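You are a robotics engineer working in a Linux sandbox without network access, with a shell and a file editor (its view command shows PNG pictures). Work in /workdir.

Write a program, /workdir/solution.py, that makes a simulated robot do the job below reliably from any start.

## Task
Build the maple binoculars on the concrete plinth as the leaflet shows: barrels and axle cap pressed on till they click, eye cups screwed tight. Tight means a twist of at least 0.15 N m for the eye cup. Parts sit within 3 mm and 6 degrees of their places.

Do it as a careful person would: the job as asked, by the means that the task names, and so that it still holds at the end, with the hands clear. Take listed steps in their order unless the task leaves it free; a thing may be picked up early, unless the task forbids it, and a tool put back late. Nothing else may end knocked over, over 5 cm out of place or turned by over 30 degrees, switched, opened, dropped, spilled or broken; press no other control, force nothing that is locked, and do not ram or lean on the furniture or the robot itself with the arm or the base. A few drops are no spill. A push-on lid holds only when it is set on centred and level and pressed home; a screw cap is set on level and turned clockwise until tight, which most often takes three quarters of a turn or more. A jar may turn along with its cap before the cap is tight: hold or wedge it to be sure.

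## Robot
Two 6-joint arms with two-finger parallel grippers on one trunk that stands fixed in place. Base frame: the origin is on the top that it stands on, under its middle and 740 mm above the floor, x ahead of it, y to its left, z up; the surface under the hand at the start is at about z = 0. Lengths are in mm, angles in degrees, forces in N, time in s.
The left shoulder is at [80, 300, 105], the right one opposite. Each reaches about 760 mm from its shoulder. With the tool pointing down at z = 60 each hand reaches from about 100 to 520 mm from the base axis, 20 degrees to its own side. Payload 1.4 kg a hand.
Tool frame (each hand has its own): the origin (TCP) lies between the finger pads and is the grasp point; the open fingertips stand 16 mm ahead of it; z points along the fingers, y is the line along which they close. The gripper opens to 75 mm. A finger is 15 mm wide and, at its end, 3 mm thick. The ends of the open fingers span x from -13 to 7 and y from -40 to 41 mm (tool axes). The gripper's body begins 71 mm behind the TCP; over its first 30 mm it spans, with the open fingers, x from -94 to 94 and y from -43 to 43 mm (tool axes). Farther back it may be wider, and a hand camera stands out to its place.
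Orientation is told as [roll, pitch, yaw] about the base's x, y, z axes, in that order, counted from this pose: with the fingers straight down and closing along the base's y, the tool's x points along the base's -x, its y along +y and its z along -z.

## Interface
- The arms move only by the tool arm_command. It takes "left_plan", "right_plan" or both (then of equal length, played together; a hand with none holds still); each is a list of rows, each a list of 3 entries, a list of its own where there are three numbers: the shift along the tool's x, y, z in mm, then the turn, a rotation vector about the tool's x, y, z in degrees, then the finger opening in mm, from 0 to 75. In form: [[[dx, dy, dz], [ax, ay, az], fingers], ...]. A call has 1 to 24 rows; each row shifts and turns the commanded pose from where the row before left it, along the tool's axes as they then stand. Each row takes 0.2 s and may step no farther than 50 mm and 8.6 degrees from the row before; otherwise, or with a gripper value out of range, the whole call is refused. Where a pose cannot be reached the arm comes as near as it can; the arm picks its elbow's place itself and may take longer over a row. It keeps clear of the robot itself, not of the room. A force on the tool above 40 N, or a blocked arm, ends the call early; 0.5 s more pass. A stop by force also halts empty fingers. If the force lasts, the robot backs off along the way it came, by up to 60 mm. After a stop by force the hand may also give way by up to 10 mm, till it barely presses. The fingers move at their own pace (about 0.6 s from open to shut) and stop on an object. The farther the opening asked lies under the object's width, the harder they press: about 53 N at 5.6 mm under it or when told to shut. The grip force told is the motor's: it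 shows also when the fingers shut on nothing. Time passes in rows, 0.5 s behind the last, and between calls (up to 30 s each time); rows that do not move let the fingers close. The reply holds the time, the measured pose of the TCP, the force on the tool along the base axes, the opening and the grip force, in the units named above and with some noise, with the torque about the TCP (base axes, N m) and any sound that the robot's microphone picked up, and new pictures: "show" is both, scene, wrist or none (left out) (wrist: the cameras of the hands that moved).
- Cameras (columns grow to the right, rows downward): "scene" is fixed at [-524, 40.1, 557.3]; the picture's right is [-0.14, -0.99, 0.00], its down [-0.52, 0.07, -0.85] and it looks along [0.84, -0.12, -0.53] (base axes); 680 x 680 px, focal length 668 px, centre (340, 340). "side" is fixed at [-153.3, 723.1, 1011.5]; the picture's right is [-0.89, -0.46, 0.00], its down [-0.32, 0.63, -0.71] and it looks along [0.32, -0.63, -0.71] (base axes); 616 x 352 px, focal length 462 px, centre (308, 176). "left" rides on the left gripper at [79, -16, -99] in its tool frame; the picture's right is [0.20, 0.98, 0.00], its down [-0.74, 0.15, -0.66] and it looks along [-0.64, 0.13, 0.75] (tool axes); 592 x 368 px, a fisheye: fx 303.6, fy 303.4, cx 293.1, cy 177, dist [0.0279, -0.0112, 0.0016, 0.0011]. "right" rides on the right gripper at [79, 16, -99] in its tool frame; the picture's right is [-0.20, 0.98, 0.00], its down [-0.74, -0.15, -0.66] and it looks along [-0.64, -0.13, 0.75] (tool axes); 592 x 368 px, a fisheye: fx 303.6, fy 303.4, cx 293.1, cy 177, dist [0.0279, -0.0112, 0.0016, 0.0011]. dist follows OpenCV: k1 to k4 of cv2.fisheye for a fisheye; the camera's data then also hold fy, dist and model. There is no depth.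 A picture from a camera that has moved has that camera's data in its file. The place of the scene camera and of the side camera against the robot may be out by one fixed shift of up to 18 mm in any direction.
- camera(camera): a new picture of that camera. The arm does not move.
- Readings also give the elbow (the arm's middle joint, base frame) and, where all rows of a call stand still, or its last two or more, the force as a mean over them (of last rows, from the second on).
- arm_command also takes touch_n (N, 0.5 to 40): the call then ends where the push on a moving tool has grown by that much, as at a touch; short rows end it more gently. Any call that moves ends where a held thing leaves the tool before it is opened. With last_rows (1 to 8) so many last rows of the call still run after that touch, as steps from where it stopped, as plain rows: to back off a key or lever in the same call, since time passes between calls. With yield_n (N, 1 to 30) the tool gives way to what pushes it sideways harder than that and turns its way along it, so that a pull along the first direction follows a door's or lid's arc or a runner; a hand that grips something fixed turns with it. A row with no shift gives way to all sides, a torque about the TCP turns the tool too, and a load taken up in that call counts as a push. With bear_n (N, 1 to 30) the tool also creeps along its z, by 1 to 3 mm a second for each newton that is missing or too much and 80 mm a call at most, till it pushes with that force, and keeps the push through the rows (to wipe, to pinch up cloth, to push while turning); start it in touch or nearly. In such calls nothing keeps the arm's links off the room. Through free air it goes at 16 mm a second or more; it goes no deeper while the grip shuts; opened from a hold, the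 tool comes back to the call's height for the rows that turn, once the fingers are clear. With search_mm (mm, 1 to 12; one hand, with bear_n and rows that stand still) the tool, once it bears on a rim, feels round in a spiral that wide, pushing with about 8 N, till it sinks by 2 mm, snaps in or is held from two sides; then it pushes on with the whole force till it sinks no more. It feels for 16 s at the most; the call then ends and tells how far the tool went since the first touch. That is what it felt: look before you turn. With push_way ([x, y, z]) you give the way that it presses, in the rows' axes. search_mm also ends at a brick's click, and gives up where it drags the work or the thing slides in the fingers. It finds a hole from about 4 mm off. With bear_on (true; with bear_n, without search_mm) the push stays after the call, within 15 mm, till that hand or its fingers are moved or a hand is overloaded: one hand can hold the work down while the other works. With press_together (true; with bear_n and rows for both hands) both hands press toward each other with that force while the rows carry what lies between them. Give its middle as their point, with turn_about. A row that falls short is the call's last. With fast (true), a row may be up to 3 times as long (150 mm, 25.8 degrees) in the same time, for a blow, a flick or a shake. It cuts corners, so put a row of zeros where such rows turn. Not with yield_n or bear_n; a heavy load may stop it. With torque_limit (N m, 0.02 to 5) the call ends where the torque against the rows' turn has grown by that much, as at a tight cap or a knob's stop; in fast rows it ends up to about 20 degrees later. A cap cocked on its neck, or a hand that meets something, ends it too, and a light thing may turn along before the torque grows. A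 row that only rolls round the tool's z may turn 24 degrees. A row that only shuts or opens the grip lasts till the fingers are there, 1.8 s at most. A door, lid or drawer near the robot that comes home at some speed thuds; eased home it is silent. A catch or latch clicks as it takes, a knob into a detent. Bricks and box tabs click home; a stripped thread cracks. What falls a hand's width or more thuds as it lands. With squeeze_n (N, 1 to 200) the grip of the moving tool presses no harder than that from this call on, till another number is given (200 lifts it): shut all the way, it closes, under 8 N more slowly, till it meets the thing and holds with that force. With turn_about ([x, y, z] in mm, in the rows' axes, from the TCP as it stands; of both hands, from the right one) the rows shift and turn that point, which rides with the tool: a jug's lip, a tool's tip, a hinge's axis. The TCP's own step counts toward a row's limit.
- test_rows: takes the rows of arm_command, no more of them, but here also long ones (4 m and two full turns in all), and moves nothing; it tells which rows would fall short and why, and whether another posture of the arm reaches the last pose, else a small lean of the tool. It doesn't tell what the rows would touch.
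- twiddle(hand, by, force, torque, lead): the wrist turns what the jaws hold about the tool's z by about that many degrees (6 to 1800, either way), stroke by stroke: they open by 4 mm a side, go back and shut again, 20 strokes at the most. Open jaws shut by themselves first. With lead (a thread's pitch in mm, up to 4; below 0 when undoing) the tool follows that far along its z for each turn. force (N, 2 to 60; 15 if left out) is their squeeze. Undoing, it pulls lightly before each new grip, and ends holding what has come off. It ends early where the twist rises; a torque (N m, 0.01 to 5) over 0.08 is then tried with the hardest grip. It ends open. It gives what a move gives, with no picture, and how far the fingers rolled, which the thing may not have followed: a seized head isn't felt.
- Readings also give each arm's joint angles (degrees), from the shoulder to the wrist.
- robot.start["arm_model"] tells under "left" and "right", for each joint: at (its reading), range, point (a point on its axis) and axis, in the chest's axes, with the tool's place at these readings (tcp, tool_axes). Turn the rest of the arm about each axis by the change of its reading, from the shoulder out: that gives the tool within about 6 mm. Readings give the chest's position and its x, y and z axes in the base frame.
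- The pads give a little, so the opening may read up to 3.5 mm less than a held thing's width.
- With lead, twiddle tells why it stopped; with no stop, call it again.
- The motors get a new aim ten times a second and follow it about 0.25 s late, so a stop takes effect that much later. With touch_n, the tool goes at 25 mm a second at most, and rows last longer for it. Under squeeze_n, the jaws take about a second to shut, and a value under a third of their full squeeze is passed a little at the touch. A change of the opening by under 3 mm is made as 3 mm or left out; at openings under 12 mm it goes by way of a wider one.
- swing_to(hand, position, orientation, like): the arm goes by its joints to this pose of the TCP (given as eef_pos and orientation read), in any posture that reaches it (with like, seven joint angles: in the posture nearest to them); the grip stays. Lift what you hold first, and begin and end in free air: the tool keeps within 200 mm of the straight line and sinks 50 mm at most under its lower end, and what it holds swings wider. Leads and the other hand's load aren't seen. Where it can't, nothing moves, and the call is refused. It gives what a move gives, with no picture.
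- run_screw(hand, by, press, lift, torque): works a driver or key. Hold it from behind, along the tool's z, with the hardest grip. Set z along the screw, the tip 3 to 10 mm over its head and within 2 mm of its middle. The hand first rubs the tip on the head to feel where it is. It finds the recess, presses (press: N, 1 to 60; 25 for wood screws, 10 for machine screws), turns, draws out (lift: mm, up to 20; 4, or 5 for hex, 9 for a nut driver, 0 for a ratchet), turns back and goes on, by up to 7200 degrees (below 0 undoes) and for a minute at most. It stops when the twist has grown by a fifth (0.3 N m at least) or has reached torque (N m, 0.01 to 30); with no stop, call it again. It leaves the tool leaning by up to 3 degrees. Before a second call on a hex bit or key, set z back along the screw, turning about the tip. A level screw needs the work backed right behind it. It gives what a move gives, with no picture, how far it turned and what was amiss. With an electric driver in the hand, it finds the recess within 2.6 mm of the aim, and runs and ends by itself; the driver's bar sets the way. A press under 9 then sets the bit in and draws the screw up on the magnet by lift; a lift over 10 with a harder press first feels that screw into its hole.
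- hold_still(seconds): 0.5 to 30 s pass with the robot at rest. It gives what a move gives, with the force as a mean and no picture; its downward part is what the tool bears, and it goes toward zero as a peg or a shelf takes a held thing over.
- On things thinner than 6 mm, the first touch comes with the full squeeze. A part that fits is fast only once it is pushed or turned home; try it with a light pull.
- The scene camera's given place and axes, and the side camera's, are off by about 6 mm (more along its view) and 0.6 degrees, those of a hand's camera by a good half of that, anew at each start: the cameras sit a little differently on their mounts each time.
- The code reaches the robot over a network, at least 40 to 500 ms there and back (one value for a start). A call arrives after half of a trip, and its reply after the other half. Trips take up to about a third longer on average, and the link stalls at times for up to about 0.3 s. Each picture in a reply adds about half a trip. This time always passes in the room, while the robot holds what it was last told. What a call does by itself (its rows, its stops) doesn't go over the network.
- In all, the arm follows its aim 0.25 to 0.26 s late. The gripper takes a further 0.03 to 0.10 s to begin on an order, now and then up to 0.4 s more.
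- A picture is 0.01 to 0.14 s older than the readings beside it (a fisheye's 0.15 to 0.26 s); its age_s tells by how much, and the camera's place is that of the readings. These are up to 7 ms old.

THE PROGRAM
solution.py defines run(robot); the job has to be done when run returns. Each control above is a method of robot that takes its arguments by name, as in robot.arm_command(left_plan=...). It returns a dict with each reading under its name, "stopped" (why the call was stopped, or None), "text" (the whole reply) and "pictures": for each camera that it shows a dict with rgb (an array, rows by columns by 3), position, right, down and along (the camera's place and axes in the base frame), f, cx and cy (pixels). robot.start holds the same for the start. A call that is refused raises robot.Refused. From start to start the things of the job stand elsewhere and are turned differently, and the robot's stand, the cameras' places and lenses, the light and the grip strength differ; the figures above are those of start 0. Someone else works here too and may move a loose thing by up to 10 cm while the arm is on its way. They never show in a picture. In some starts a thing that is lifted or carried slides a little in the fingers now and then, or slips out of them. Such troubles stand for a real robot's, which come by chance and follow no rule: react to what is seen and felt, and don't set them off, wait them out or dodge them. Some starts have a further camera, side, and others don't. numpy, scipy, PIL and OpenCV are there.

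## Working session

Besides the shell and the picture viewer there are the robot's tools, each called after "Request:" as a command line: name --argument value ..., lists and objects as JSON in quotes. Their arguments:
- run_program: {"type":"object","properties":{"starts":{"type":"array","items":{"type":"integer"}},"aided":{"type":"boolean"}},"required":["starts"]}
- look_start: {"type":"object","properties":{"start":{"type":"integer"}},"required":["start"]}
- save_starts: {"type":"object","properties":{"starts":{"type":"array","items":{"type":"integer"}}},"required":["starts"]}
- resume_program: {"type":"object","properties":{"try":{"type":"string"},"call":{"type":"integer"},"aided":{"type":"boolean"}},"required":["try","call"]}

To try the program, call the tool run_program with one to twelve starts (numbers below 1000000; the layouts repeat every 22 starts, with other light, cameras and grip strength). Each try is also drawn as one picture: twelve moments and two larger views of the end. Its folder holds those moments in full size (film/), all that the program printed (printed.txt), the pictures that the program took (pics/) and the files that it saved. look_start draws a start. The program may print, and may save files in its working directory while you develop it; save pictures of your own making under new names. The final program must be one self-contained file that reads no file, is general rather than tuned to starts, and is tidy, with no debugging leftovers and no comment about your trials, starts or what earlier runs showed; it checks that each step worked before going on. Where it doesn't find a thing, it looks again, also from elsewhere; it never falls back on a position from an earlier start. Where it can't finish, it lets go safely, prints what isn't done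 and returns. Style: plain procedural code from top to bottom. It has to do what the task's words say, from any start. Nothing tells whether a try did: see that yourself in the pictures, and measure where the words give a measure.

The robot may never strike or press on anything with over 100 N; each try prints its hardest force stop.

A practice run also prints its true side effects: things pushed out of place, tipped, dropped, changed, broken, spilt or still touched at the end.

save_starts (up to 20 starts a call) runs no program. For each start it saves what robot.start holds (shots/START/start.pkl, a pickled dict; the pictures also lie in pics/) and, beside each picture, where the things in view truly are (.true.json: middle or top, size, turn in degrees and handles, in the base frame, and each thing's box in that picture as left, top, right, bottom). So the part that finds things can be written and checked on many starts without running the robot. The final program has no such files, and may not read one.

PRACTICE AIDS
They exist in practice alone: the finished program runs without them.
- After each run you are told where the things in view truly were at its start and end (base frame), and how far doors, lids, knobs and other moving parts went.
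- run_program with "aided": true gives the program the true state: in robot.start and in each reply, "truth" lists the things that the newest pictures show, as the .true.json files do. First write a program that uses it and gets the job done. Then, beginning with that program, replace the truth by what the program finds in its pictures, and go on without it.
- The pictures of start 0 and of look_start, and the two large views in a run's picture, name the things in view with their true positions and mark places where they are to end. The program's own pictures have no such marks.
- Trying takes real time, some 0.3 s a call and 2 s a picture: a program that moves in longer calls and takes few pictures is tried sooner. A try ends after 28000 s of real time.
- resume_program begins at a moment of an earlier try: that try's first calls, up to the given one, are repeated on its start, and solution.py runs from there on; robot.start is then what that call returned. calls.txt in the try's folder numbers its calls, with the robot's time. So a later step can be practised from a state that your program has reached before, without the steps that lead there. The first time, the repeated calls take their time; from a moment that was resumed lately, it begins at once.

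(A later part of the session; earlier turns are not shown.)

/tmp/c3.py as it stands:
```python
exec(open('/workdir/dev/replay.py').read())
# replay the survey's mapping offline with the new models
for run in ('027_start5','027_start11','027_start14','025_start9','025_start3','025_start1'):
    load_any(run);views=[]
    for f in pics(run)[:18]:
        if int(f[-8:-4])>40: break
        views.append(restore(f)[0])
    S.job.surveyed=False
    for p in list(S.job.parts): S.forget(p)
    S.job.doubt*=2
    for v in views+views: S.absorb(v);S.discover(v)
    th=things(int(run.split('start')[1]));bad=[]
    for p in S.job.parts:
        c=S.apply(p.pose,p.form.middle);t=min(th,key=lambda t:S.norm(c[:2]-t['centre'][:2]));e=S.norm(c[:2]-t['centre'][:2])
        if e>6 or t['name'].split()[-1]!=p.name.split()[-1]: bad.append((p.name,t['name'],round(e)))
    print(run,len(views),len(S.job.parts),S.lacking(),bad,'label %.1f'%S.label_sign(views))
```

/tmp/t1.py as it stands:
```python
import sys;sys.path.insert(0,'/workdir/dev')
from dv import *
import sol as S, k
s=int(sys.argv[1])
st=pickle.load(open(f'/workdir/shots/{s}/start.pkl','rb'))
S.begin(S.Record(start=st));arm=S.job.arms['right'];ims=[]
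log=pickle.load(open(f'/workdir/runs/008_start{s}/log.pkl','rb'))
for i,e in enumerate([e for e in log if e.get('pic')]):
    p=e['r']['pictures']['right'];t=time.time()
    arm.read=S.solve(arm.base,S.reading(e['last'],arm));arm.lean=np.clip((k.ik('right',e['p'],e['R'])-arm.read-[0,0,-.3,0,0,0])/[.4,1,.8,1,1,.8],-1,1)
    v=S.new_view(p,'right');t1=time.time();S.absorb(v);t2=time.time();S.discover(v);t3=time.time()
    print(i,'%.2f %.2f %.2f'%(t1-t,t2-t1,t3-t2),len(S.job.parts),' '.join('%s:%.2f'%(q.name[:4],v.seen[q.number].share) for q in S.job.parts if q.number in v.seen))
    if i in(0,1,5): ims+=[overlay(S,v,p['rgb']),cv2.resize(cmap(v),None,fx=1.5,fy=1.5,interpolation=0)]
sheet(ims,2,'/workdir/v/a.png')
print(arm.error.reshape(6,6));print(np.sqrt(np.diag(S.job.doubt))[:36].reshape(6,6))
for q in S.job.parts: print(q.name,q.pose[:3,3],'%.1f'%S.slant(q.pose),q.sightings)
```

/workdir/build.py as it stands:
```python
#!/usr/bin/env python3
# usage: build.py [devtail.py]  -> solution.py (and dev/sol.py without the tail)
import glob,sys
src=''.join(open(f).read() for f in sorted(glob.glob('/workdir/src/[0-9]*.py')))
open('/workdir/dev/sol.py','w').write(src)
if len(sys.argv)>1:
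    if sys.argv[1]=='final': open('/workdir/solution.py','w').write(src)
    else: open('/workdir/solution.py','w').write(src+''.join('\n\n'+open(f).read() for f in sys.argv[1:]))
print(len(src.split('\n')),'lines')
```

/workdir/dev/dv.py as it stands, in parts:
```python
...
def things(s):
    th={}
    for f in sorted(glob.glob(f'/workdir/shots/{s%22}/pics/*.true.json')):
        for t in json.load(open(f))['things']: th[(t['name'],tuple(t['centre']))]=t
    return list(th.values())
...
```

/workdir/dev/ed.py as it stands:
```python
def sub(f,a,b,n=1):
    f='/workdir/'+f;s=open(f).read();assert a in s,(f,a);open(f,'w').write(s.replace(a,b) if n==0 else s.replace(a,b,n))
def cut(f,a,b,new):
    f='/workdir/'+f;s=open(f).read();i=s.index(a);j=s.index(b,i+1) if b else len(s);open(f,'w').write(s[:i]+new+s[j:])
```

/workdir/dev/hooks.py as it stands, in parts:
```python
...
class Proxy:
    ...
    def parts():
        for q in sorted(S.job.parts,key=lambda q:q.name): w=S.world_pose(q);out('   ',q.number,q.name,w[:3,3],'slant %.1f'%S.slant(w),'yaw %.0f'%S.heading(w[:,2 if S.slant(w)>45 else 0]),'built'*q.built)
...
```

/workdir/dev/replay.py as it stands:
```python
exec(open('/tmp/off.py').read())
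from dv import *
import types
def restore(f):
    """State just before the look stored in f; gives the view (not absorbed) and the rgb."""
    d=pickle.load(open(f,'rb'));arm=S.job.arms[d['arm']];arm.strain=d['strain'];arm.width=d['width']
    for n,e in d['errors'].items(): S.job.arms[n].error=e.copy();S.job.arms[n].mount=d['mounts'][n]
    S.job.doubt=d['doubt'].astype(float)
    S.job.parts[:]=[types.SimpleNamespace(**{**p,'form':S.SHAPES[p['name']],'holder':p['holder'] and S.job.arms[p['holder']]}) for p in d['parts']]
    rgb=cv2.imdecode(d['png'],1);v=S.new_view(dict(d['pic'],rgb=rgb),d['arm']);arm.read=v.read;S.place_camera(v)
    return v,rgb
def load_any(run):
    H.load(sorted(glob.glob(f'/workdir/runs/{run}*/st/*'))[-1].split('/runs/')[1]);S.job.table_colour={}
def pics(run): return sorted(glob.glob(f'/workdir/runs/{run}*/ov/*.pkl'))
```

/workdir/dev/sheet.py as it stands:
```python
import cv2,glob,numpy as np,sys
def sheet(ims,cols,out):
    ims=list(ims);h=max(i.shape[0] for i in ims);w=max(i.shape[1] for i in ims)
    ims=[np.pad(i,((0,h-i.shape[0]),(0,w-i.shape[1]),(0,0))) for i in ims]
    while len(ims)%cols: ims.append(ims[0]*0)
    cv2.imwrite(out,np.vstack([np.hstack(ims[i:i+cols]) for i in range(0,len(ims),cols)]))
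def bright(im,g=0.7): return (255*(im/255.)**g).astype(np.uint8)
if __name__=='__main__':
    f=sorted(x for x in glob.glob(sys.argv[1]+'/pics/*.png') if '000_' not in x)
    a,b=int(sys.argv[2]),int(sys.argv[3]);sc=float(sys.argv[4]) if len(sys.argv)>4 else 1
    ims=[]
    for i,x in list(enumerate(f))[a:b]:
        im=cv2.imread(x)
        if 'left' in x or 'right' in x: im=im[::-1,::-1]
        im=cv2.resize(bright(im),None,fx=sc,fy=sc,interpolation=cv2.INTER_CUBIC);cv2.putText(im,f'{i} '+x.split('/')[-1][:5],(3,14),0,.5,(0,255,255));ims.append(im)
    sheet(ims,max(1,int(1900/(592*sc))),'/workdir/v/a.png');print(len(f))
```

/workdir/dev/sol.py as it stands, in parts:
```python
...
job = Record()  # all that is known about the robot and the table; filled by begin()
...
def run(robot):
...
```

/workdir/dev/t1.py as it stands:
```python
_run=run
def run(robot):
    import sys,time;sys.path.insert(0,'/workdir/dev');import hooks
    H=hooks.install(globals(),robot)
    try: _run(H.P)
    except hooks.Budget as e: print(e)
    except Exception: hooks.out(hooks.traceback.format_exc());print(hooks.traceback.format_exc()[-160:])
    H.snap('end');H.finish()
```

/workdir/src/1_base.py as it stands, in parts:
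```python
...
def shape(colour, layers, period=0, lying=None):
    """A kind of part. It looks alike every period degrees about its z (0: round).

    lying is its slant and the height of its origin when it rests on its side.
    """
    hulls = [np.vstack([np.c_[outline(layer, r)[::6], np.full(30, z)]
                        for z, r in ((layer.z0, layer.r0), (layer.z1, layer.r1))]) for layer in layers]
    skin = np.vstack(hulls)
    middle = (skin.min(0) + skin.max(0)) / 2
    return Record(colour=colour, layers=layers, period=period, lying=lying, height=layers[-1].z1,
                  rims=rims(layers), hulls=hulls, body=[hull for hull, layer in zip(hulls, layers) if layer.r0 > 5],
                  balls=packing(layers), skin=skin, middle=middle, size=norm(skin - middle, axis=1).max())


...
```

```bash
cd /workdir; python3 - <<'EOF'
import sys;sys.path.insert(0,'dev')
from ed import *
sub('src/1_base.py','if layer.r0 > 5]','if layer.r0 + layer.y > 5]')
EOF
./build.py dev/t1.py; python3 /tmp/c3.py 2>&1 | grep -v label_sign
```

```text
2228 lines
027_start5 14 18 [] [('plinth', 'concrete plinth', 8), ('barrel', 'maple barrel', 8), ('barrel', 'maple barrel', 8), ('lens', 'objective lens', 9), ('lens hood', 'lens hood', 12), ('lens hood', 'lens hood', 9), ('yoke', 'eyepiece yoke', 10), ('focus ring', 'focus ring', 7), ('long eyepiece', 'long eyepiece', 10), ('lens', 'objective lens', 10), ('bridge', 'axle bridge', 11), ('prism housing', 'prism housing', 9), ('prism housing', 'prism housing', 11), ('eye cup', 'dioptre ring', 64), ('eye cup', 'eye cup', 6), ('dioptre ring', 'dioptre ring', 11), ('short eyepiece', 'short eyepiece', 13), ('axle cap', 'short eyepiece', 120)] label -9.8
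027_start11 15 17 ['bridge'] [('plinth', 'concrete plinth', 22), ('lens hood', 'lens hood', 28), ('yoke', 'axle bridge', 23), ('lens', 'objective lens', 17), ('lens hood', 'lens hood', 29), ('barrel', 'maple barrel', 34), ('prism housing', 'prism housing', 12), ('lens', 'objective lens', 29), ('long eyepiece', 'long eyepiece', 25), ('eye cup', 'long eyepiece', 64), ('focus ring', 'axle bridge', 62), ('barrel', 'maple barrel', 9), ('eye cup', 'eye cup', 16), ('prism housing', 'prism housing', 25), ('dioptre ring', 'dioptre ring', 33), ('short eyepiece', 'short eyepiece', 32), ('axle cap', 'maple barrel', 107)] label -3.2
027_start14 14 18 [] [('plinth', 'concrete plinth', 9), ('bridge', 'axle bridge', 8), ('lens hood', 'lens hood', 10), ('prism housing', 'prism housing', 9), ('long eyepiece', 'long eyepiece', 9), ('eye cup', 'eye cup', 9), ('lens', 'objective lens', 8), ('eye cup', 'dioptre ring', 75), ('barrel', 'maple barrel', 10), ('focus ring', 'focus ring', 9), ('barrel', 'maple barrel', 10), ('prism housing', 'prism housing', 12), ('yoke', 'eyepiece yoke', 10), ('dioptre ring', 'dioptre ring', 10), ('lens', 'objective lens', 11), ('short eyepiece', 'short eyepiece', 10), ('axle cap', 'maple barrel', 84), ('lens hood', 'lens hood', 11)] label -6.8
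025_start9 14 18 [] [('plinth', 'concrete plinth', 9), ('prism housing', 'prism housing', 9), ('barrel', 'maple barrel', 9), ('yoke', 'eyepiece yoke', 9), ('barrel', 'maple barrel', 10), ('lens', 'objective lens', 9), ('prism housing', 'prism housing', 9), ('eye cup', 'prism housing', 74), ('eye cup', 'eye cup', 9), ('lens hood', 'lens hood', 8), ('bridge', 'axle bridge', 9), ('short eyepiece', 'short eyepiece', 10), ('lens hood', 'lens hood', 8), ('lens', 'objective lens', 8), ('dioptre ring', 'dioptre ring', 10), ('axle cap', 'short eyepiece', 62), ('focus ring', 'focus ring', 9), ('long eyepiece', 'long eyepiece', 9)] label -4.8
025_start3 14 18 [] [('plinth', 'concrete plinth', 8), ('lens hood', 'lens hood', 7), ('bridge', 'axle bridge', 10), ('barrel', 'maple barrel', 12), ('barrel', 'maple barrel', 14), ('lens', 'objective lens', 10), ('yoke', 'eyepiece yoke', 15), ('long eyepiece', 'long eyepiece', 8), ('eye cup', 'eye cup', 10), ('lens', 'objective lens', 7), ('prism housing', 'prism housing', 19), ('short eyepiece', 'short eyepiece', 14), ('eye cup', 'eyepiece yoke', 118), ('axle cap', 'short eyepiece', 69), ('dioptre ring', 'dioptre ring', 12), ('focus ring', 'focus ring', 9)] label 2.4
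025_start1 14 18 [] [('barrel', 'maple barrel', 8), ('lens hood', 'lens hood', 6), ('barrel', 'maple barrel', 9), ('prism housing', 'prism housing', 8), ('long eyepiece', 'long eyepiece', 6), ('eye cup', 'eye cup', 7), ('eye cup', 'dioptre ring', 92), ('prism housing', 'prism housing', 9), ('lens', 'objective lens', 14), ('axle cap', 'lens hood', 142), ('dioptre ring', 'dioptre ring', 8), ('short eyepiece', 'short eyepiece', 12)] label -8.2
```

```bash
cd /workdir; sed -n 14,40p runs/027_start11/log.txt | cut -c1-150; python3 - <<'EOF'
import sys;sys.path.insert(0,'dev')
from dv import *
for t in things(11): print(t['name'],t['centre'])
EOF
cat >> /tmp/c3.py <<'EOF'
    if '11' in run[4:]: H.parts();print([a.error[:12] for a in S.job.arms.values()])
EOF
sed -i "s/for run in (.*/for run in ('027_start11',):/" /tmp/c3.py; python3 /tmp/c3.py | tail -20
```

```text
[36]   look r 18  
[36]  label_sign -> -3.2
[36]  label_sign -> -3.2
[36]  label_sign -> -3.2
    17 axle cap [ 603.8  -513.55   -0.01] slant 0.0 yaw 0 
    5 barrel [ 549.63 -400.97   31.26] slant 101.1 yaw -44 
    11 barrel [67.38 71.9  31.16] slant 101.0 yaw 79 
    10 bridge [344.69 -24.97  -0.02] slant 0.2 yaw 116 
    15 dioptre ring [ 470.56 -449.68    0.  ] slant 0.0 yaw 0 
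    9 eye cup [ 321.65 -342.62    0.02] slant 0.0 yaw 0 
    12 eye cup [128.39 -91.75  -0.  ] slant 0.0 yaw -0 
    13 focus ring [ 91.42 -23.2    0.04] slant 0.0 yaw -0 
    2 lens [252.67 -82.08   0.15] slant 0.2 yaw -0 
    7 lens [ 361.88 -403.79    0.11] slant 0.2 yaw 0 
    1 lens hood [ 258.74 -413.5    -0.04] slant 0.0 yaw 0 
    4 lens hood [ 478.76 -325.54   -0.14] slant 0.0 yaw -0 
    8 long eyepiece [ 234.39 -335.92    0.07] slant 0.1 yaw 0 
    0 plinth [ 343.9  -224.74   -0.06] slant 0.1 yaw -44 
    6 prism housing [293.54 254.46  -0.02] slant 0.0 yaw -129 
    14 prism housing [ 554.97 -220.25   -0.1 ] slant 0.1 yaw 99 
    16 short eyepiece [ 602.68 -328.02    0.  ] slant 0.0 yaw -0 
    3 yoke [ 429.16 -152.81    0.  ] slant 0.2 yaw 103 
[36] survey -> 
[38] look r 18  hoo1:73 hoo4:76 eye8:84 cup9:59
[40] look r 18  hoo1:76 hoo4:81 rin15:94
[42] look r 18  pli0:89 hoo1:100
[45] look r 18  pli0:76 hoo1:54 len7:55 cup9:96
concrete plinth [363.0, -217.0, 16.0]
axle bridge [360.0, -16.0, 37.0]
eyepiece yoke [447.0, -142.0, 6.0]
lens hood [282.0, -407.0, 17.0]
objective lens [269.0, -76.0, 8.0]
prism housing [300.0, 262.0, 39.0]
lens hood [501.0, -314.0, 17.0]
objective lens [385.0, -395.0, 8.0]
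prism housing [574.0, -200.0, 39.0]
long eyepiece [256.0, -330.0, 13.0]
short eyepiece [626.0, -313.0, 7.0]
dioptre ring [496.0, -439.0, 6.0]
focus ring [106.0, -20.0, 7.0]
maple barrel [86.0, 111.0, 24.0]
eye cup [144.0, -88.0, 9.0]
maple barrel [602.0, -413.0, 24.0]
[147] label_sign -> -3.2
027_start11 15 17 ['bridge'] [('plinth', 'concrete plinth', 22), ('lens hood', 'lens hood', 28), ('yoke', 'axle bridge', 23), ('lens', 'objective lens', 17), ('lens hood', 'lens hood', 29), ('barrel', 'maple barrel', 34), ('prism housing', 'prism housing', 12), ('lens', 'objective lens', 29), ('long eyepiece', 'long eyepiece', 25), ('eye cup', 'long eyepiece', 64), ('focus ring', 'axle bridge', 62), ('barrel', 'maple barrel', 9), ('eye cup', 'eye cup', 16), ('prism housing', 'prism housing', 25), ('dioptre ring', 'dioptre ring', 33), ('short eyepiece', 'short eyepiece', 32), ('axle cap', 'maple barrel', 107)] label -3.2
    16 axle cap [ 599.41 -519.78   -0.05] slant 0.0 yaw -0 
    5 barrel [ 547.46 -406.27   31.51] slant 101.3 yaw -44 
    11 barrel [69.34 74.87 31.46] slant 101.4 yaw 78 
    14 dioptre ring [ 466.52 -453.42    0.04] slant 0.0 yaw 0 
    9 eye cup [ 318.83 -344.13   -0.11] slant 0.1 yaw -0 
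    12 eye cup [128.41 -90.29  -0.06] slant 0.0 yaw -0 
    10 focus ring [372.57 -76.35  -0.02] slant 0.0 yaw -0 
    3 lens [253.13 -82.38   0.01] slant 0.1 yaw -0 
    7 lens [ 358.14 -406.05    0.1 ] slant 0.1 yaw 0 
    1 lens hood [ 254.82 -414.42   -0.06] slant 0.1 yaw -0 
    4 lens hood [ 476.78 -329.33   -0.15] slant 0.0 yaw -0 
    8 long eyepiece [ 231.8  -336.56   -0.03] slant 0.0 yaw 0 
    0 plinth [ 342.74 -226.41   -0.02] slant 0.1 yaw 135 
    6 prism housing [299.47 256.1    0.  ] slant 0.0 yaw -109 
    13 prism housing [ 554.33 -224.18   -0.02] slant 0.1 yaw 61 
    15 short eyepiece [ 601.57 -333.17   -0.02] slant 0.0 yaw -0 
    2 yoke [340.39  -4.     0.01] slant 0.1 yaw 115 
[array([-3.16,  2.62, -0.43,  0.07, -1.24, -0.  , -1.72,  0.78,  0.73,  3.32,  0.91, -1.74]), array([12.25,  0.63, -3.9 , -0.02, -1.25, -0.  , -2.22,  0.3 ,  0.41,  3.08, -0.28, -2.03])]
```

Request:
run_program --starts '[1,9,14,18,21,8]'

```text
start 1: the program ran to its end; ended at 868 s after 431 calls; force stops 0; side effects: none; picture: runs/028_start1/film.png
truly, at the start (base frame, mm): concrete plinth middle [375.0, -214.0, 16.0], turned -47.0 degrees; axle bridge middle [146.0, -5.0, 37.0], turned -45.0 degrees; eyepiece yoke middle [267.0, -102.0, 6.0], turned 16.0 degrees; lens hood middle [182.0, -181.0, 17.0], turned 85.0 degrees; objective lens middle [239.0, -315.0, 8.0], turned -160.0 degrees; prism housing middle [196.0, 150.0, 39.0], turned 116.0 degrees; lens hood middle [356.0, -362.0, 17.0], turned -100.0 degrees; objective lens middle [656.0, -438.0, 8.0], turned 179.0 degrees; prism housing middle [432.0, -437.0, 39.0], turned -148.0 degrees; long eyepiece middle [180.0, 43.0, 13.0], turned -77.0 degrees; short eyepiece middle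 [620.0, -323.0, 7.0], turned 87.0 degrees; dioptre ring middle [477.0, -199.0, 6.0], turned 118.0 degrees; focus ring middle [69.0, -152.0, 7.0], turned 12.0 degrees; maple barrel middle [271.0, 74.0, 24.0], turned 138.0 degrees; eye cup middle [329.0, 0.0, 9.0], turned -151.0 degrees; maple barrel middle [508.0, -294.0, 24.0], turned -128.0 degrees
truly, at the end (base frame, mm): concrete plinth middle [375.0, -214.0, 16.0], turned -47.0 degrees; axle bridge middle [377.0, -213.0, 138.0], turned 133.0 degrees; eyepiece yoke middle [378.0, -213.0, 148.0], turned -48.0 degrees; lens hood middle [412.0, -251.0, 39.0], turned 96.0 degrees; objective lens middle [341.0, -175.0, 56.0], turned -67.0 degrees; prism housing middle [409.0, -247.0, 149.0], turned -46.0 degrees; lens hood middle [341.0, -175.0, 39.0], turned -68.0 degrees; objective lens middle [412.0, -251.0, 56.0], turned -110.0 degrees; prism housing middle [346.0, -179.0, 150.0], turned 133.0 degrees; long eyepiece middle [180.0, 43.0, 13.0], turned -77.0 degrees; dioptre ring middle [477.0, -199.0, 6.0], turned 118.0 degrees; focus ring middle [69.0, -152.0, 7.0], turned 12.0 degrees; maple barrel middle [412.0, -251.0, 86.0], turned 51.0 degrees; eye cup middle [329.0, 0.0, 9.0], turned -151.0 degrees; maple barrel middle [341.0, -175.0, 86.0], turned -80.0 degrees; eye cup middle [567.0, -179.0, 9.0], turned -147.0 degrees
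118 Trying again: the lens hood is not where it was.
426 Trying again: the right arm was stopped on its way.
431 Trying again: the right arm was stopped on its way.
431 dev budget
calls 431 looks 129 real 971 cpu 24 []

start 9: the program ran to its end; ended at 630 s after 423 calls; force stops 0; side effects: none; picture: runs/028_start9/film.png
truly, at the start (base frame, mm): concrete plinth middle [298.0, -125.0, 16.0], turned -88.0 degrees; axle bridge middle [416.0, -18.0, 37.0], turned 83.0 degrees; eyepiece yoke middle [416.0, -178.0, 6.0], turned -88.0 degrees; lens hood middle [131.0, -14.0, 17.0], turned 30.0 degrees; objective lens middle [283.0, 53.0, 8.0], turned -167.0 degrees; prism housing middle [436.0, 231.0, 39.0], turned 166.0 degrees; lens hood middle [138.0, -139.0, 17.0], turned -56.0 degrees; objective lens middle [186.0, -282.0, 8.0], turned -150.0 degrees; prism housing middle [267.0, -284.0, 39.0], turned 95.0 degrees; long eyepiece middle [217.0, 204.0, 13.0], turned 43.0 degrees; short eyepiece middle [460.0, -460.0, 7.0], turned 70.0 degrees; dioptre ring middle [498.0, -352.0, 6.0], turned -89.0 degrees; focus ring middle [459.0, 114.0, 7.0], turned -157.0 degrees; maple barrel middle [342.0, 319.0, 24.0], turned -69.0 degrees; eye cup middle [252.0, 120.0, 9.0], turned -127.0 degrees; maple barrel middle [380.0, -340.0, 24.0], turned -153.0 degrees
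truly, at the end (base frame, mm): concrete plinth middle [298.0, -125.0, 16.0], turned -88.0 degrees; axle bridge middle [298.0, -124.0, 137.0], turned 92.0 degrees; eyepiece yoke middle [416.0, -178.0, 6.0], turned -88.0 degrees; lens hood middle [297.0, -72.0, 39.0], turned 43.0 degrees; objective lens middle [297.0, -72.0, 56.0], turned -174.0 degrees; prism housing middle [436.0, 231.0, 39.0], turned 166.0 degrees; lens hood middle [300.0, -176.0, 39.0], turned -63.0 degrees; objective lens middle [300.0, -176.0, 56.0], turned 142.0 degrees; prism housing middle [297.0, -78.0, 149.0], turned 92.0 degrees; long eyepiece middle [217.0, 204.0, 13.0], turned 43.0 degrees; short eyepiece middle [460.0, -460.0, 7.0], turned 70.0 degrees; dioptre ring middle [498.0, -352.0, 6.0], turned -89.0 degrees; focus ring middle [459.0, 114.0, 7.0], turned -157.0 degrees; maple barrel middle [300.0, -176.0, 86.0], turned 102.0 degrees; eye cup middle [252.0, 120.0, 9.0], turned -127.0 degrees; maple barrel middle [297.0, -72.0, 86.0], turned -89.0 degrees
251 Trying again: the right arm was stopped on its way.
253 Trying again: the barrel has slipped out.
423 Trying again: the hand does not get round the prism housing.
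423 dev budget
calls 423 looks 119 real 778 cpu 25 ['#251 stopped in row 17 (right hand): the held thing left the tool; the commanded pose is now the measured one stopped in']

start 14: the program ran to its end; ended at 337 s after 184 calls; force stops 0; side effects: none; picture: runs/028_start14/film.png
truly, at the start (base frame, mm): concrete plinth middle [375.0, -205.0, 16.0], turned -40.0 degrees; axle bridge middle [286.0, -43.0, 37.0], turned 34.0 degrees; eyepiece yoke middle [479.0, -287.0, 6.0], turned 43.0 degrees; lens hood middle [195.0, -345.0, 17.0], turned -146.0 degrees; objective lens middle [395.0, 177.0, 8.0], turned 159.0 degrees; prism housing middle [483.0, -118.0, 39.0], turned -22.0 degrees; lens hood middle [361.0, -388.0, 17.0], turned -141.0 degrees; objective lens middle [219.0, -247.0, 8.0], turned 78.0 degrees; prism housing middle [605.0, -565.0, 39.0], turned 60.0 degrees; long eyepiece middle [182.0, -5.0, 13.0], turned -6.0 degrees; short eyepiece middle [672.0, -374.0, 7.0], turned -108.0 degrees; dioptre ring middle [473.0, -444.0, 6.0], turned -81.0 degrees; focus ring middle [120.0, 96.0, 7.0], turned -12.0 degrees; maple barrel middle [125.0, -61.0, 24.0], turned 107.0 degrees; eye cup middle [228.0, 98.0, 9.0], turned -178.0 degrees; maple barrel middle [559.0, -323.0, 38.0], turned -21.0 degrees
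truly, at the end (base frame, mm): concrete plinth middle [375.0, -205.0, 16.0], turned -40.0 degrees; axle bridge middle [286.0, -43.0, 37.0], turned 34.0 degrees; eyepiece yoke middle [479.0, -287.0, 6.0], turned 43.0 degrees; lens hood middle [414.0, -238.0, 39.0], turned -46.0 degrees; objective lens middle [395.0, 177.0, 8.0], turned 159.0 degrees; prism housing middle [483.0, -118.0, 39.0], turned -22.0 degrees; lens hood middle [335.0, -171.0, 39.0], turned -102.0 degrees; objective lens middle [335.0, -171.0, 56.0], turned 179.0 degrees; prism housing middle [263.0, -437.0, 39.0], turned 10.0 degrees; long eyepiece middle [182.0, -5.0, 13.0], turned -6.0 degrees; short eyepiece middle [672.0, -374.0, 7.0], turned -108.0 degrees; dioptre ring middle [473.0, -444.0, 6.0], turned -81.0 degrees; focus ring middle [120.0, 96.0, 7.0], turned -12.0 degrees; maple barrel middle [321.0, -558.0, 38.0], turned 157.0 degrees; eye cup middle [228.0, 98.0, 9.0], turned -178.0 degrees; maple barrel middle [559.0, -323.0, 38.0], turned -21.0 degrees
176 Trying again: the left arm was stopped on its way.
179 Trying again: the left arm was stopped on its way.
184 Trying again: the left arm was stopped on its way.
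184 dev budget
calls 184 looks 56 real 384 cpu 15 ['#176 stopped in row 19 (left hand): the arm was blocked (forearm on something outside); the commanded pose is now the me', '#179 stopped in row 4 (left hand): the arm was blocked; the commanded pose is now the measured one the left forearm lean', '#181  the left forearm leant on something, up to 5 N | stops so far: 2', '#182  the left forearm leant on something, up to 31 N | hardest press of base, trunk or arm so far: 31 N | stops so far:', '#184 stopped in row 3 (left hand): the arm was blocked; the commanded pose is now the measured one the left forearm lean']

start 18: the program ran to its end; ended at 170 s after 71 calls; force stops 0; side effects: none; picture: runs/028_start18/film.png
truly, at the start (base frame, mm): concrete plinth middle [257.0, -93.0, 16.0], turned 28.0 degrees; axle bridge middle [448.0, 15.0, 37.0], turned -113.0 degrees; eyepiece yoke middle [443.0, -143.0, 6.0], turned 166.0 degrees; lens hood middle [413.0, 169.0, 17.0], turned -62.0 degrees; objective lens middle [262.0, 66.0, 8.0], turned -82.0 degrees; prism housing middle [156.0, 130.0, 39.0], turned 60.0 degrees; lens hood middle [399.0, -453.0, 17.0], turned 12.0 degrees; objective lens middle [595.0, -391.0, 8.0], turned 138.0 degrees; prism housing middle [295.0, -433.0, 39.0], turned 147.0 degrees; long eyepiece middle [326.0, 215.0, 13.0], turned -134.0 degrees; short eyepiece middle [374.0, -384.0, 7.0], turned -148.0 degrees; dioptre ring middle [440.0, -382.0, 6.0], turned -70.0 degrees; focus ring middle [485.0, 207.0, 7.0], turned 150.0 degrees; maple barrel middle [318.0, -290.0, 24.0], turned 60.0 degrees; eye cup middle [387.0, 269.0, 9.0], turned 171.0 degrees; maple barrel middle [178.0, -258.0, 24.0], turned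 116.0 degrees
truly, at the end (base frame, mm): concrete plinth middle [257.0, -93.0, 16.0], turned 28.0 degrees; axle bridge middle [448.0, 15.0, 37.0], turned -113.0 degrees; eyepiece yoke middle [443.0, -143.0, 6.0], turned 166.0 degrees; lens hood middle [413.0, 169.0, 17.0], turned -62.0 degrees; objective lens middle [262.0, 66.0, 8.0], turned -82.0 degrees; prism housing middle [156.0, 130.0, 39.0], turned 60.0 degrees; lens hood middle [399.0, -453.0, 17.0], turned 12.0 degrees; objective lens middle [595.0, -391.0, 8.0], turned 138.0 degrees; prism housing middle [295.0, -433.0, 39.0], turned 147.0 degrees; long eyepiece middle [326.0, 215.0, 13.0], turned -134.0 degrees; short eyepiece middle [374.0, -384.0, 7.0], turned -148.0 degrees; dioptre ring middle [440.0, -382.0, 6.0], turned -70.0 degrees; focus ring middle [485.0, 207.0, 7.0], turned 150.0 degrees; maple barrel middle [133.0, -628.0, 38.0], turned -171.0 degrees; eye cup middle [387.0, 269.0, 9.0], turned 171.0 degrees; maple barrel middle [178.0, -258.0, 24.0], turned 116.0 degrees
61 Trying again: the right arm was stopped on its way.
66 Trying again: the right arm was stopped on its way.
71 Trying again: the right arm was stopped on its way.
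71 dev budget
calls 71 looks 22 real 188 cpu 10 []

start 21: the program ran to its end; ended at 738 s after 440 calls; force stops 0; side effects: none; picture: runs/028_start21/film.png
truly, at the start (base frame, mm): concrete plinth middle [374.0, -213.0, 16.0], turned -44.0 degrees; axle bridge middle [316.0, -27.0, 37.0], turned 138.0 degrees; eyepiece yoke middle [486.0, -405.0, 6.0], turned 164.0 degrees; lens hood middle [294.0, -344.0, 17.0], turned -141.0 degrees; objective lens middle [197.0, -195.0, 8.0], turned -167.0 degrees; prism housing middle [183.0, -45.0, 39.0], turned 87.0 degrees; lens hood middle [447.0, -551.0, 17.0], turned -113.0 degrees; objective lens middle [668.0, -331.0, 8.0], turned 164.0 degrees; prism housing middle [531.0, -192.0, 39.0], turned 146.0 degrees; long eyepiece middle [420.0, -51.0, 13.0], turned -151.0 degrees; short eyepiece middle [324.0, -277.0, 7.0], turned -176.0 degrees; dioptre ring middle [386.0, -458.0, 6.0], turned -162.0 degrees; focus ring middle [271.0, 233.0, 7.0], turned -79.0 degrees; maple barrel middle [128.0, 119.0, 24.0], turned -177.0 degrees; eye cup middle [228.0, 79.0, 9.0], turned -24.0 degrees; maple barrel middle [595.0, -274.0, 24.0], turned -73.0 degrees
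truly, at the end (base frame, mm): concrete plinth middle [374.0, -213.0, 16.0], turned -44.0 degrees; axle bridge middle [375.0, -211.0, 138.0], turned -44.0 degrees; eyepiece yoke middle [375.0, -211.0, 148.0], turned 136.0 degrees; lens hood middle [337.0, -175.0, 39.0], turned -63.0 degrees; objective lens middle [337.0, -175.0, 56.0], turned 90.0 degrees; prism housing middle [408.0, -243.0, 149.0], turned -45.0 degrees; lens hood middle [412.0, -248.0, 39.0], turned -76.0 degrees; objective lens middle [413.0, -247.0, 56.0], turned 178.0 degrees; prism housing middle [342.0, -179.0, 150.0], turned 136.0 degrees; long eyepiece middle [420.0, -51.0, 13.0], turned -151.0 degrees; short eyepiece middle [324.0, -277.0, 7.0], turned -176.0 degrees; dioptre ring middle [386.0, -458.0, 6.0], turned -162.0 degrees; focus ring middle [272.0, 233.0, 7.0], turned -78.0 degrees; maple barrel middle [412.0, -248.0, 86.0], turned -37.0 degrees; eye cup middle [228.0, 79.0, 9.0], turned -24.0 degrees; maple barrel middle [337.0, -175.0, 86.0], turned -143.0 degrees
196 Trying again: the hand does not get round the lens.
316 Trying again: the hand does not get round the bridge.
440 Trying again: the hand does not get round the focus ring.
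440 dev budget
calls 440 looks 124 real 822 cpu 26 []

start 8: the program ran to its end; ended at 152 s after 61 calls; force stops 0; side effects: none; picture: runs/028_start8/film.png
truly, at the start (base frame, mm): concrete plinth middle [338.0, -200.0, 16.0], turned -107.0 degrees; axle bridge middle [478.0, -258.0, 37.0], turned -89.0 degrees; eyepiece yoke middle [508.0, -525.0, 6.0], turned 140.0 degrees; lens hood middle [453.0, 84.0, 17.0], turned -95.0 degrees; objective lens middle [264.0, -18.0, 8.0], turned 65.0 degrees; prism housing middle [579.0, 75.0, 39.0], turned 61.0 degrees; lens hood middle [320.0, -406.0, 17.0], turned 44.0 degrees; objective lens middle [113.0, -579.0, 8.0], turned 149.0 degrees; prism housing middle [408.0, -555.0, 39.0], turned 154.0 degrees; long eyepiece middle [379.0, 198.0, 13.0], turned 105.0 degrees; short eyepiece middle [314.0, -497.0, 7.0], turned -103.0 degrees; dioptre ring middle [201.0, -264.0, 6.0], turned 131.0 degrees; focus ring middle [456.0, 243.0, 7.0], turned -129.0 degrees; maple barrel middle [416.0, -36.0, 24.0], turned -88.0 degrees; eye cup middle [220.0, -125.0, 9.0], turned 61.0 degrees; maple barrel middle [193.0, -453.0, 24.0], turned 145.0 degrees
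truly, at the end (base frame, mm): concrete plinth middle [338.0, -200.0, 16.0], turned -107.0 degrees; axle bridge middle [478.0, -258.0, 37.0], turned -89.0 degrees; eyepiece yoke middle [508.0, -525.0, 6.0], turned 140.0 degrees; lens hood middle [453.0, 84.0, 17.0], turned -95.0 degrees; objective lens middle [264.0, -18.0, 8.0], turned 65.0 degrees; prism housing middle [579.0, 75.0, 39.0], turned 61.0 degrees; lens hood middle [320.0, -406.0, 17.0], turned 44.0 degrees; objective lens middle [113.0, -579.0, 8.0], turned 149.0 degrees; prism housing middle [408.0, -555.0, 39.0], turned 154.0 degrees; long eyepiece middle [379.0, 198.0, 13.0], turned 105.0 degrees; short eyepiece middle [314.0, -497.0, 7.0], turned -103.0 degrees; dioptre ring middle [201.0, -264.0, 6.0], turned 131.0 degrees; focus ring middle [456.0, 243.0, 7.0], turned -129.0 degrees; maple barrel middle [23.0, -660.0, 38.0], turned 140.0 degrees; eye cup middle [220.0, -125.0, 9.0], turned 61.0 degrees; maple barrel middle [193.0, -453.0, 24.0], turned 145.0 degrees
55 Trying again: the right arm was stopped on its way.
58 Trying again: the right arm was stopped on its way.
61 Trying again: the right arm was stopped on its way.
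61 dev budget
calls 61 looks 18 real 169 cpu 10 []
```

```bash
cd /workdir; sed -n '/=== 4/,$p' runs/028_start1/log.txt | cut -c1-230 | grep -v "settle\|carry_out -> $" | head -230
```

```text
[204] carry_out === 4 barrel cpu 15 real 492
[204]  pick right barrel5 at [ 362. -564.] slant 0 w 16 cost 2.7 tilt 17 q [-40.  23.  89.  51.   2.   4.] -> [ 341. -181.   48.] slant 0 q [ 23.   3. 103.  58.   1.   6.]
[206]   look r 18  
[208]   look r 18  bar5:85
[216]   look r 18  bar5:91 hou6:97
[217]  pick -> width 14.7 in hand off plan [ 0.05 -0.15  0.29  0.13 -0.19  0.02]
[217]  put_on barrel
[220]   look r 18 HELD 91% step [ 0.02  0.1   0.   -0.12 -0.02  0.04] pli0:94 hoo3:57 bar5:92 len7:75 len11:95 hoo13:71
[222]   look r 18 HELD 91% step [ 0.05  0.07 -0.08 -0.07 -0.09  0.02] pli0:92 hoo3:64 bar5:91 len11:97 hoo13:73
[223]   engage barrel
[224]     look r 18 HELD 90% step [ 0.05  0.05 -0.03 -0.03 -0.05  0.01] pli0:89 hoo3:60 bar5:90 len11:97 hoo13:72
[227]     look r 18 HELD 89% step [ 0.04  0.04  0.03 -0.02  0.03  0.01] pli0:90 hoo3:75 bar5:89 len11:99 hoo13:73
[230]     look r 18 HELD 91% step [ 0.04  0.07  0.02 -0.07  0.    0.02] pli0:91 hoo3:59 bar5:92 len11:99 hoo13:70
[233]     look r 18 HELD 89% step [ 0.07  0.03 -0.03 -0.03  0.    0.01] pli0:90 hoo3:62 bar5:89 len11:98 hoo13:73
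[236]     look r 18 HELD 89% step [ 0.04  0.03  0.01 -0.02  0.02  0.01] pli0:88 hoo3:52 bar5:90 len11:99 hoo13:65
[236]    line_up -> PECK want [0.11 0.03] got [-0.08  0.27] yaw 0.00 0.00
[237]    dip -> al/ac [-0.36 -0.31] over-top -0.3 over-seat 7.0 tilt [1.11 0.22] yaw 0.0 F [0.0, 0.5, 0.3] w 14.7 
[238]    dip -> al/ac [-0.37 -0.13] over-top -0.3 over-seat 7.0 tilt [1.1  0.22] yaw 0.0 F [0.7, 1.0, 1.3] w 14.7 
   !! #241  heard: snap
[242]    press_home -> al/ac [-1.85 -0.1 ] over-top -7.4 over-seat -0.1 tilt [2.11 0.5 ] yaw 0.0 F [-0.5, 0.0, 0.5] w 14.7 True
[242]   engage -> al/ac [-1.85 -0.1 ] over-top -7.4 over-seat -0.1 tilt [2.11 0.5 ] yaw 0.0 F [-0.5, 0.0, 0.5] w 14.7
[245]   look r 18  pli0:92 bar5:84 len11:97 hoo13:71
[245] carry_out -> PLACED barrel [-0.19 -0.03  0.16  0.  ] slant 0.8
[245] carry_out === 5 barrel cpu 16 real 593
[245]  pick right barrel2 at [291. 102.] slant 0 w 16 cost 2.9 tilt 25 q [ 59.  31.  78.  47.  -7. -15.] -> [ 412. -257.   48.] slant 0 q [  7.   6. 101.  49.  -5. -10.]
[247]   look r 18  
[249]   look r 18  bar2:85
[258]   look r 18  bar2:91
[259]  pick -> width 14.7 in hand off plan [ 0.81 -0.29 -0.96  0.36  0.75  0.05]
[259]  put_on barrel
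[261]   look r 18 HELD 84% step [ 0.59  0.25 -0.19 -0.49  1.89  0.25] SLID bar2:84
[263]   look r 18 HELD 82% step [ 0.    0.02 -0.14  0.09 -0.04 -0.04] pli0:99 bar2:82 bar5:91 hoo13:50
[264]   engage barrel
[265]     look r 18 HELD 83% step [ 0.03  0.01 -0.25  0.15 -0.08 -0.07] pli0:99 bar2:83 bar5:93 hoo13:57
[268]     look r 18 HELD 83% step [ 0.12  0.09 -0.34  0.08  0.01 -0.04] pli0:97 bar2:83 bar5:93 hoo13:61
[271]     look r 18 HELD 81% step [ 0.14  0.07 -0.27  0.11  0.05 -0.05] pli0:95 bar2:81 bar5:93 hoo13:63
[274]     look r 18 HELD 83% step [ 0.09  0.1  -0.27  0.09  0.01 -0.04] pli0:99 bar2:84 bar5:90 hoo13:66
[277]     look r 18 HELD 84% step [ 0.15  0.1  -0.28  0.1   0.08 -0.05] pli0:99 bar2:84 bar5:92
[277]    line_up -> PECK want [-0.05 -0.02] got [-0.3   0.07] yaw 0.00 0.00
[278]    dip -> al/ac [-0.37 -1.04] over-top -0.7 over-seat 6.6 tilt [ 1.48 -0.26] yaw 0.0 F [-2.7, -0.5, 0.9] w 14.7 
[279]    dip -> al/ac [-0.97 -0.2 ] over-top -1.4 over-seat 5.9 tilt [ 1.67 -0.37] yaw 0.0 F [-4.4, -0.7, 0.0] w 14.7 
   !! #282  heard: snap
[283]    press_home -> al/ac [-1.39 -0.74] over-top -7.5 over-seat -0.2 tilt [ 2.68 -0.34] yaw 0.0 F [-2.4, 0.3, -0.2] w 14.7 True
[283]   engage -> al/ac [-1.39 -0.74] over-top -7.5 over-seat -0.2 tilt [ 2.68 -0.34] yaw 0.0 F [-2.4, 0.3, -0.2] w 14.7
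[286]   look r 18  pli0:100 bar2:87 bar5:90
[286] carry_out -> PLACED barrel [-0.36 -0.49  0.43  0.  ] slant 0.3
[286] carry_out === 6 bridge cpu 18 real 686
[286]  pick right bridge10 at [148.  -8.] slant 0 w 42 cost 5.3 tilt 17 q [ 71.  10. 117.  45. -16. -62.] -> [ 378. -218.  100.] slant 0 q [16. 11. 93. 69. 15. 63.]
[289]   look r 18  
[291]   look r 18  eye8:89 bri10:98
[296]   look r 18  eye8:95 bri10:99
[297]  pick -> width 40.3 in hand off plan [ 0.92  0.03  0.42  0.11  0.2  -0.06]
[297]  put_on bridge
[300]   look r 18 HELD 94% step [ 0.04 -0.01 -0.06 -0.07 -0.06  0.04] pli0:100 bri10:94
[302]   look r 18 HELD 92% step [ 0.02 -0.01 -0.05 -0.04 -0.04  0.03] pli0:100 bar5:81 bri10:92
[305]   engage bridge
[306]     look r 18 HELD 95% step [ 0.01 -0.01 -0.03 -0.02 -0.06  0.03] pli0:100 bar5:100 bri10:96
[309]     look r 18 HELD 94% step [ 0.02 -0.02 -0.05 -0.02 -0.04  0.06] pli0:100 bar5:100 bri10:95
[312]     look r 18 HELD 94% step [ 0.01 -0.   -0.04 -0.05 -0.03  0.06] pli0:100 bar5:91 bri10:94
[312]    line_up -> PECK want [ 0.12 -0.04] got [0.39 0.06] yaw -0.00 0.07
[313]    dip -> al/ac [-0.34  0.7 ] over-top -6.4 over-seat 17.0 tilt [0.71 1.77] yaw 0.2 F [0.3, 0.8, -0.3] w 40.3 
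[313]   engage -> al/ac [-0.34  0.7 ] over-top -6.4 over-seat 17.0 tilt [0.71 1.77] yaw 0.2 F [0.3, 0.8, -0.3] w 40.3
[317]   slide_home -> al/ac [-0.26  0.21] over-top -23.0 over-seat 0.3 tilt [0.47 0.2 ] yaw 0.5 F [2.1, 0.8, 1.6] w 40.3 
[320]   look r 18  pli0:100 bar2:93 bar5:98 bri10:94
[320] carry_out -> PLACED bridge [-0.57  0.3   0.97  0.43] slant 0.5
[320] carry_out === 7 prism housing cpu 19 real 762
[320]  pick right prism housing6 at [ 427. -446.] slant 0 w 48 cost 5.3 tilt 17 q [-22.  27.  93.  50. -13. -51.] -> [ 344. -180.  111.] slant 0 q [25.  8. 93. 75. 16. 71.]
[323]   look r 18  pli0:97 bar2:88 bar5:95 bri10:99 hoo13:72
[325]   look r 18  pli0:98 bar2:91 hou6:91 hoo13:56
[330]   look r 18  pli0:98 bar2:90 hou6:96 hoo13:60
[331]  pick -> width 47.0 in hand off plan [ 0.3  -0.31  0.14  0.18  0.58 -0.53]
[331]  put_on prism housing
[334]   look r 18 HELD 95% step [ 0.13  0.02  0.08 -0.09  0.2  -0.09] pli0:100 bar5:70 hou6:95 bri10:89
[336]   look r 18 HELD 88% step [ 0.19  0.04  0.06 -0.26  0.24 -0.21] pli0:100 bar5:76 hou6:89 bri10:89
[337]   engage prism housing
[338]     look r 18 HELD 91% step [ 0.2   0.04  0.03 -0.47  0.15 -0.51] pli0:100 bar5:78 hou6:91 bri10:89
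[341]     look r 18 HELD 84% step [ 0.23  0.02  0.03 -0.35  0.18 -0.4 ] pli0:100 bar5:80 hou6:84 bri10:89
[341]    line_up -> PECK want [-0.1   0.02] got [-0.11 -0.04] yaw 0.00 -0.57
[342]    dip -> al/ac [-0.12  0.17] over-top -3.3 over-seat 8.9 tilt [0.14 1.17] yaw -0.5 F [1.1, 0.8, 0.3] w 47.0 
[342]   engage -> al/ac [-0.12  0.17] over-top -3.3 over-seat 8.9 tilt [0.14 1.17] yaw -0.5 F [1.1, 0.8, 0.3] w 47.0
[343]   slide_home -> al/ac [-0.97 -0.77] over-top -12.2 over-seat -0.1 tilt [0.03 0.02] yaw -0.7 F [0.3, -0.3, 0.2] w 47.0 
[346]   look r 18  pli0:100 bar2:68 bar5:74 hou6:87 bri10:94
[346] carry_out -> PLACED prism housing [-0.84 -0.43 -0.84 -1.17] slant 0.8
[346] carry_out === 8 prism housing cpu 20 real 811
[346]  pick right prism housing4 at [197. 152.] slant 0 w 48 cost 5.9 tilt 35 q [ 67.  32.  88.  35. -26. -43.] -> [ 413. -257.  111.] slant 0 q [17.  8. 95. 60. 31. 60.]
[349]   look r 18  
[351]   look r 18  hou4:97
[360]   look r 18  hou4:93
[361]  pick -> width 47.0 in hand off plan [-0.08 -0.05 -0.66  0.08  0.38  0.42]
[361]  put_on prism housing
[364]   look r 18 HELD 97% step [ 0.05 -0.01  0.17 -0.05  0.28  0.09] hou4:98
[366]   look r 18 HELD 99% step [ 0.12 -0.06  0.13 -0.06  0.28 -0.22] bar2:73 hou4:99 hou6:97 bri10:96
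[368]   engage prism housing
[369]     look r 18 HELD 98% step [ 0.38 -0.14 -0.26  0.14  0.33 -0.05] bar2:100 hou4:99 hou6:93 bri10:94
[372]     look r 18 HELD 98% step [ 0.32 -0.21 -0.25  0.31  0.3   0.24] hou4:98 hou6:100 bri10:98
[375]     look r 18 HELD 100% step [ 0.41 -0.17 -0.29  0.2   0.36  0.03] hou4:100 hou6:93 bri10:97
[378]     look r 18 HELD 97% step [ 0.45 -0.19 -0.35  0.26  0.41  0.15] bar2:74 hou4:98 hou6:99 bri10:96
[378]    line_up -> PECK want [ 0.03 -0.08] got [ 0.14 -0.02] yaw 0.00 0.40
[379]    dip -> al/ac [0.35 0.19] over-top -4.9 over-seat 7.7 tilt [0.67 2.17] yaw 0.4 F [-3.2, -1.5, -3.3] w 47.0 
[379]   engage -> al/ac [0.35 0.19] over-top -4.9 over-seat 7.7 tilt [0.67 2.17] yaw 0.4 F [-3.2, -1.5, -3.3] w 47.0
[380]   slide_home -> al/ac [0.28 0.05] over-top -12.5 over-seat 0.2 tilt [ 0.   -0.03] yaw 0.2 F [0.2, 1.1, 0.8] w 47.0 
[383]   look r 18  hou4:96 hou6:84 bri10:94
[383] carry_out -> PLACED prism housing [-0.57 -0.26 -0.69  0.23] slant 0.5
[383] carry_out === 9 yoke cpu 22 real 878
[383]  pick right yoke1 at [ 269. -106.] slant 0 w 30 cost 8.2 tilt 35 q [ 50.  -9. 141.  18.  18.  30.] -> [ 379. -218.  143.] slant 0 q [25.  6. 92. 71. 33. 69.]
[385]   look r 18  pli0:91 bar2:95 hoo3:50 hou4:100 bar5:91 bri10:85 hoo13:61
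[387]   look r 18  pli0:97 yok1:97 bar2:79 hoo3:87 bar5:100 hoo13:71
[391]   look r 18  pli0:99 yok1:99 bar2:100 hoo3:77 bar5:100 hoo13:73
[392]  pick -> width 28.5 in hand off plan [ 0.2  -0.04  0.96  0.03  0.29  0.15]
[392]  put_on yoke
[394]   look r 18 HELD 96% step [ 0.09 -0.03 -0.1   0.07  0.02  0.15] yok1:96 hou4:88 hou6:82 bri10:95
[396]   look r 18 HELD 97% step [ 0.13 -0.01 -0.13  0.09  0.01  0.19] yok1:98 hou4:88 hou6:74 bri10:90
[398]   engage yoke
[399]     look r 18 HELD 97% step [ 0.16 -0.02 -0.17  0.    0.01  0.29] yok1:97 hou4:84 hou6:92 bri10:94
[402]     look r 18 HELD 95% step [ 0.17 -0.01 -0.19  0.15  0.03  0.16] yok1:96 hou4:85 hou6:90 bri10:95
[405]     look r 18 HELD 95% step [ 0.18 -0.   -0.22  0.22  0.01  0.1 ] yok1:95 hou4:93 hou6:93 bri10:92
[408]     look r 18 HELD 96% step [ 0.17  0.03 -0.18 -0.01  0.04  0.19] yok1:97 hou4:73 hou6:85 bri10:97
[411]     look r 18 HELD 95% step [ 0.16  0.02 -0.19  0.1   0.01  0.15] yok1:96 hou4:86 hou6:90 bri10:92
[414]     look r 18 HELD 97% step [ 0.16  0.03 -0.19  0.07  0.04  0.11] yok1:97 hou4:91 hou6:93 bri10:100
[417]     look r 18 HELD 97% step [ 0.17  0.03 -0.21  0.08  0.02  0.13] yok1:97 hou4:91 hou6:92 bri10:100
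[417]    line_up -> PECK want [0.03 0.03] got [-0.3   0.21] yaw -0.02 -0.15
[418]    dip -> al/ac [-0.47  2.39] over-top -6.2 over-seat 39.6 tilt [0.42 1.66] yaw -0.1 F [1.6, -1.1, -1.3] w 28.5 
[418]   engage -> al/ac [-0.47  2.39] over-top -6.2 over-seat 39.6 tilt [0.42 1.66] yaw -0.1 F [1.6, -1.1, -1.3] w 28.5
[419]   slide_home -> al/ac [0.71 0.7 ] over-top -45.2 over-seat 0.5 tilt [-0.47 -0.02] yaw -0.4 F [0.7, 0.5, 1.3] w 28.5 
[422]   look r 18  yok1:93 bar2:100 hou4:82 hou6:82 bri10:77
[422] carry_out -> PLACED yoke [-0.48  0.22 -0.16 -0.21] slant 0.6
[422] carry_out === 10 focus ring cpu 23 real 954
[422]  pick right focus ring17 at [  71. -155.] slant 0 w 26 cost 7.6 tilt 25 q [ 96. -28. 149.  55.  24.  81.] -> [ 379. -218.  154.] slant 0 q [18.  3. 92. 64. 12. 29.]
[425]   look r 18  pli0:97 bar5:97
   !! #426  right hand out of reach, approached as far as the arm can: row 7 (row 7: the arm would meet the robot's body; short by 5.0 mm and 0.0 degrees)
[426] PRINT Trying again: the right arm was stopped on its way.
[428] carry_out === 10 focus ring cpu 24 real 967
[428]  pick right focus ring17 at [  71. -155.] slant 0 w 26 cost 7.6 tilt 25 q [ 96. -28. 149.  55.  24.  81.] -> [ 379. -218.  154.] slant 0 q [18.  3. 92. 64. 12. 29.]
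[430]   look r 18  pli0:98 bar5:96
   !! #431  right hand out of reach, approached as far as the arm can: row 7 (row 7: the arm would meet the robot's body; short by 5.0 mm and 0.0 degrees)
[431] PRINT Trying again: the right arm was stopped on its way.
[431] PRINT dev budget
```

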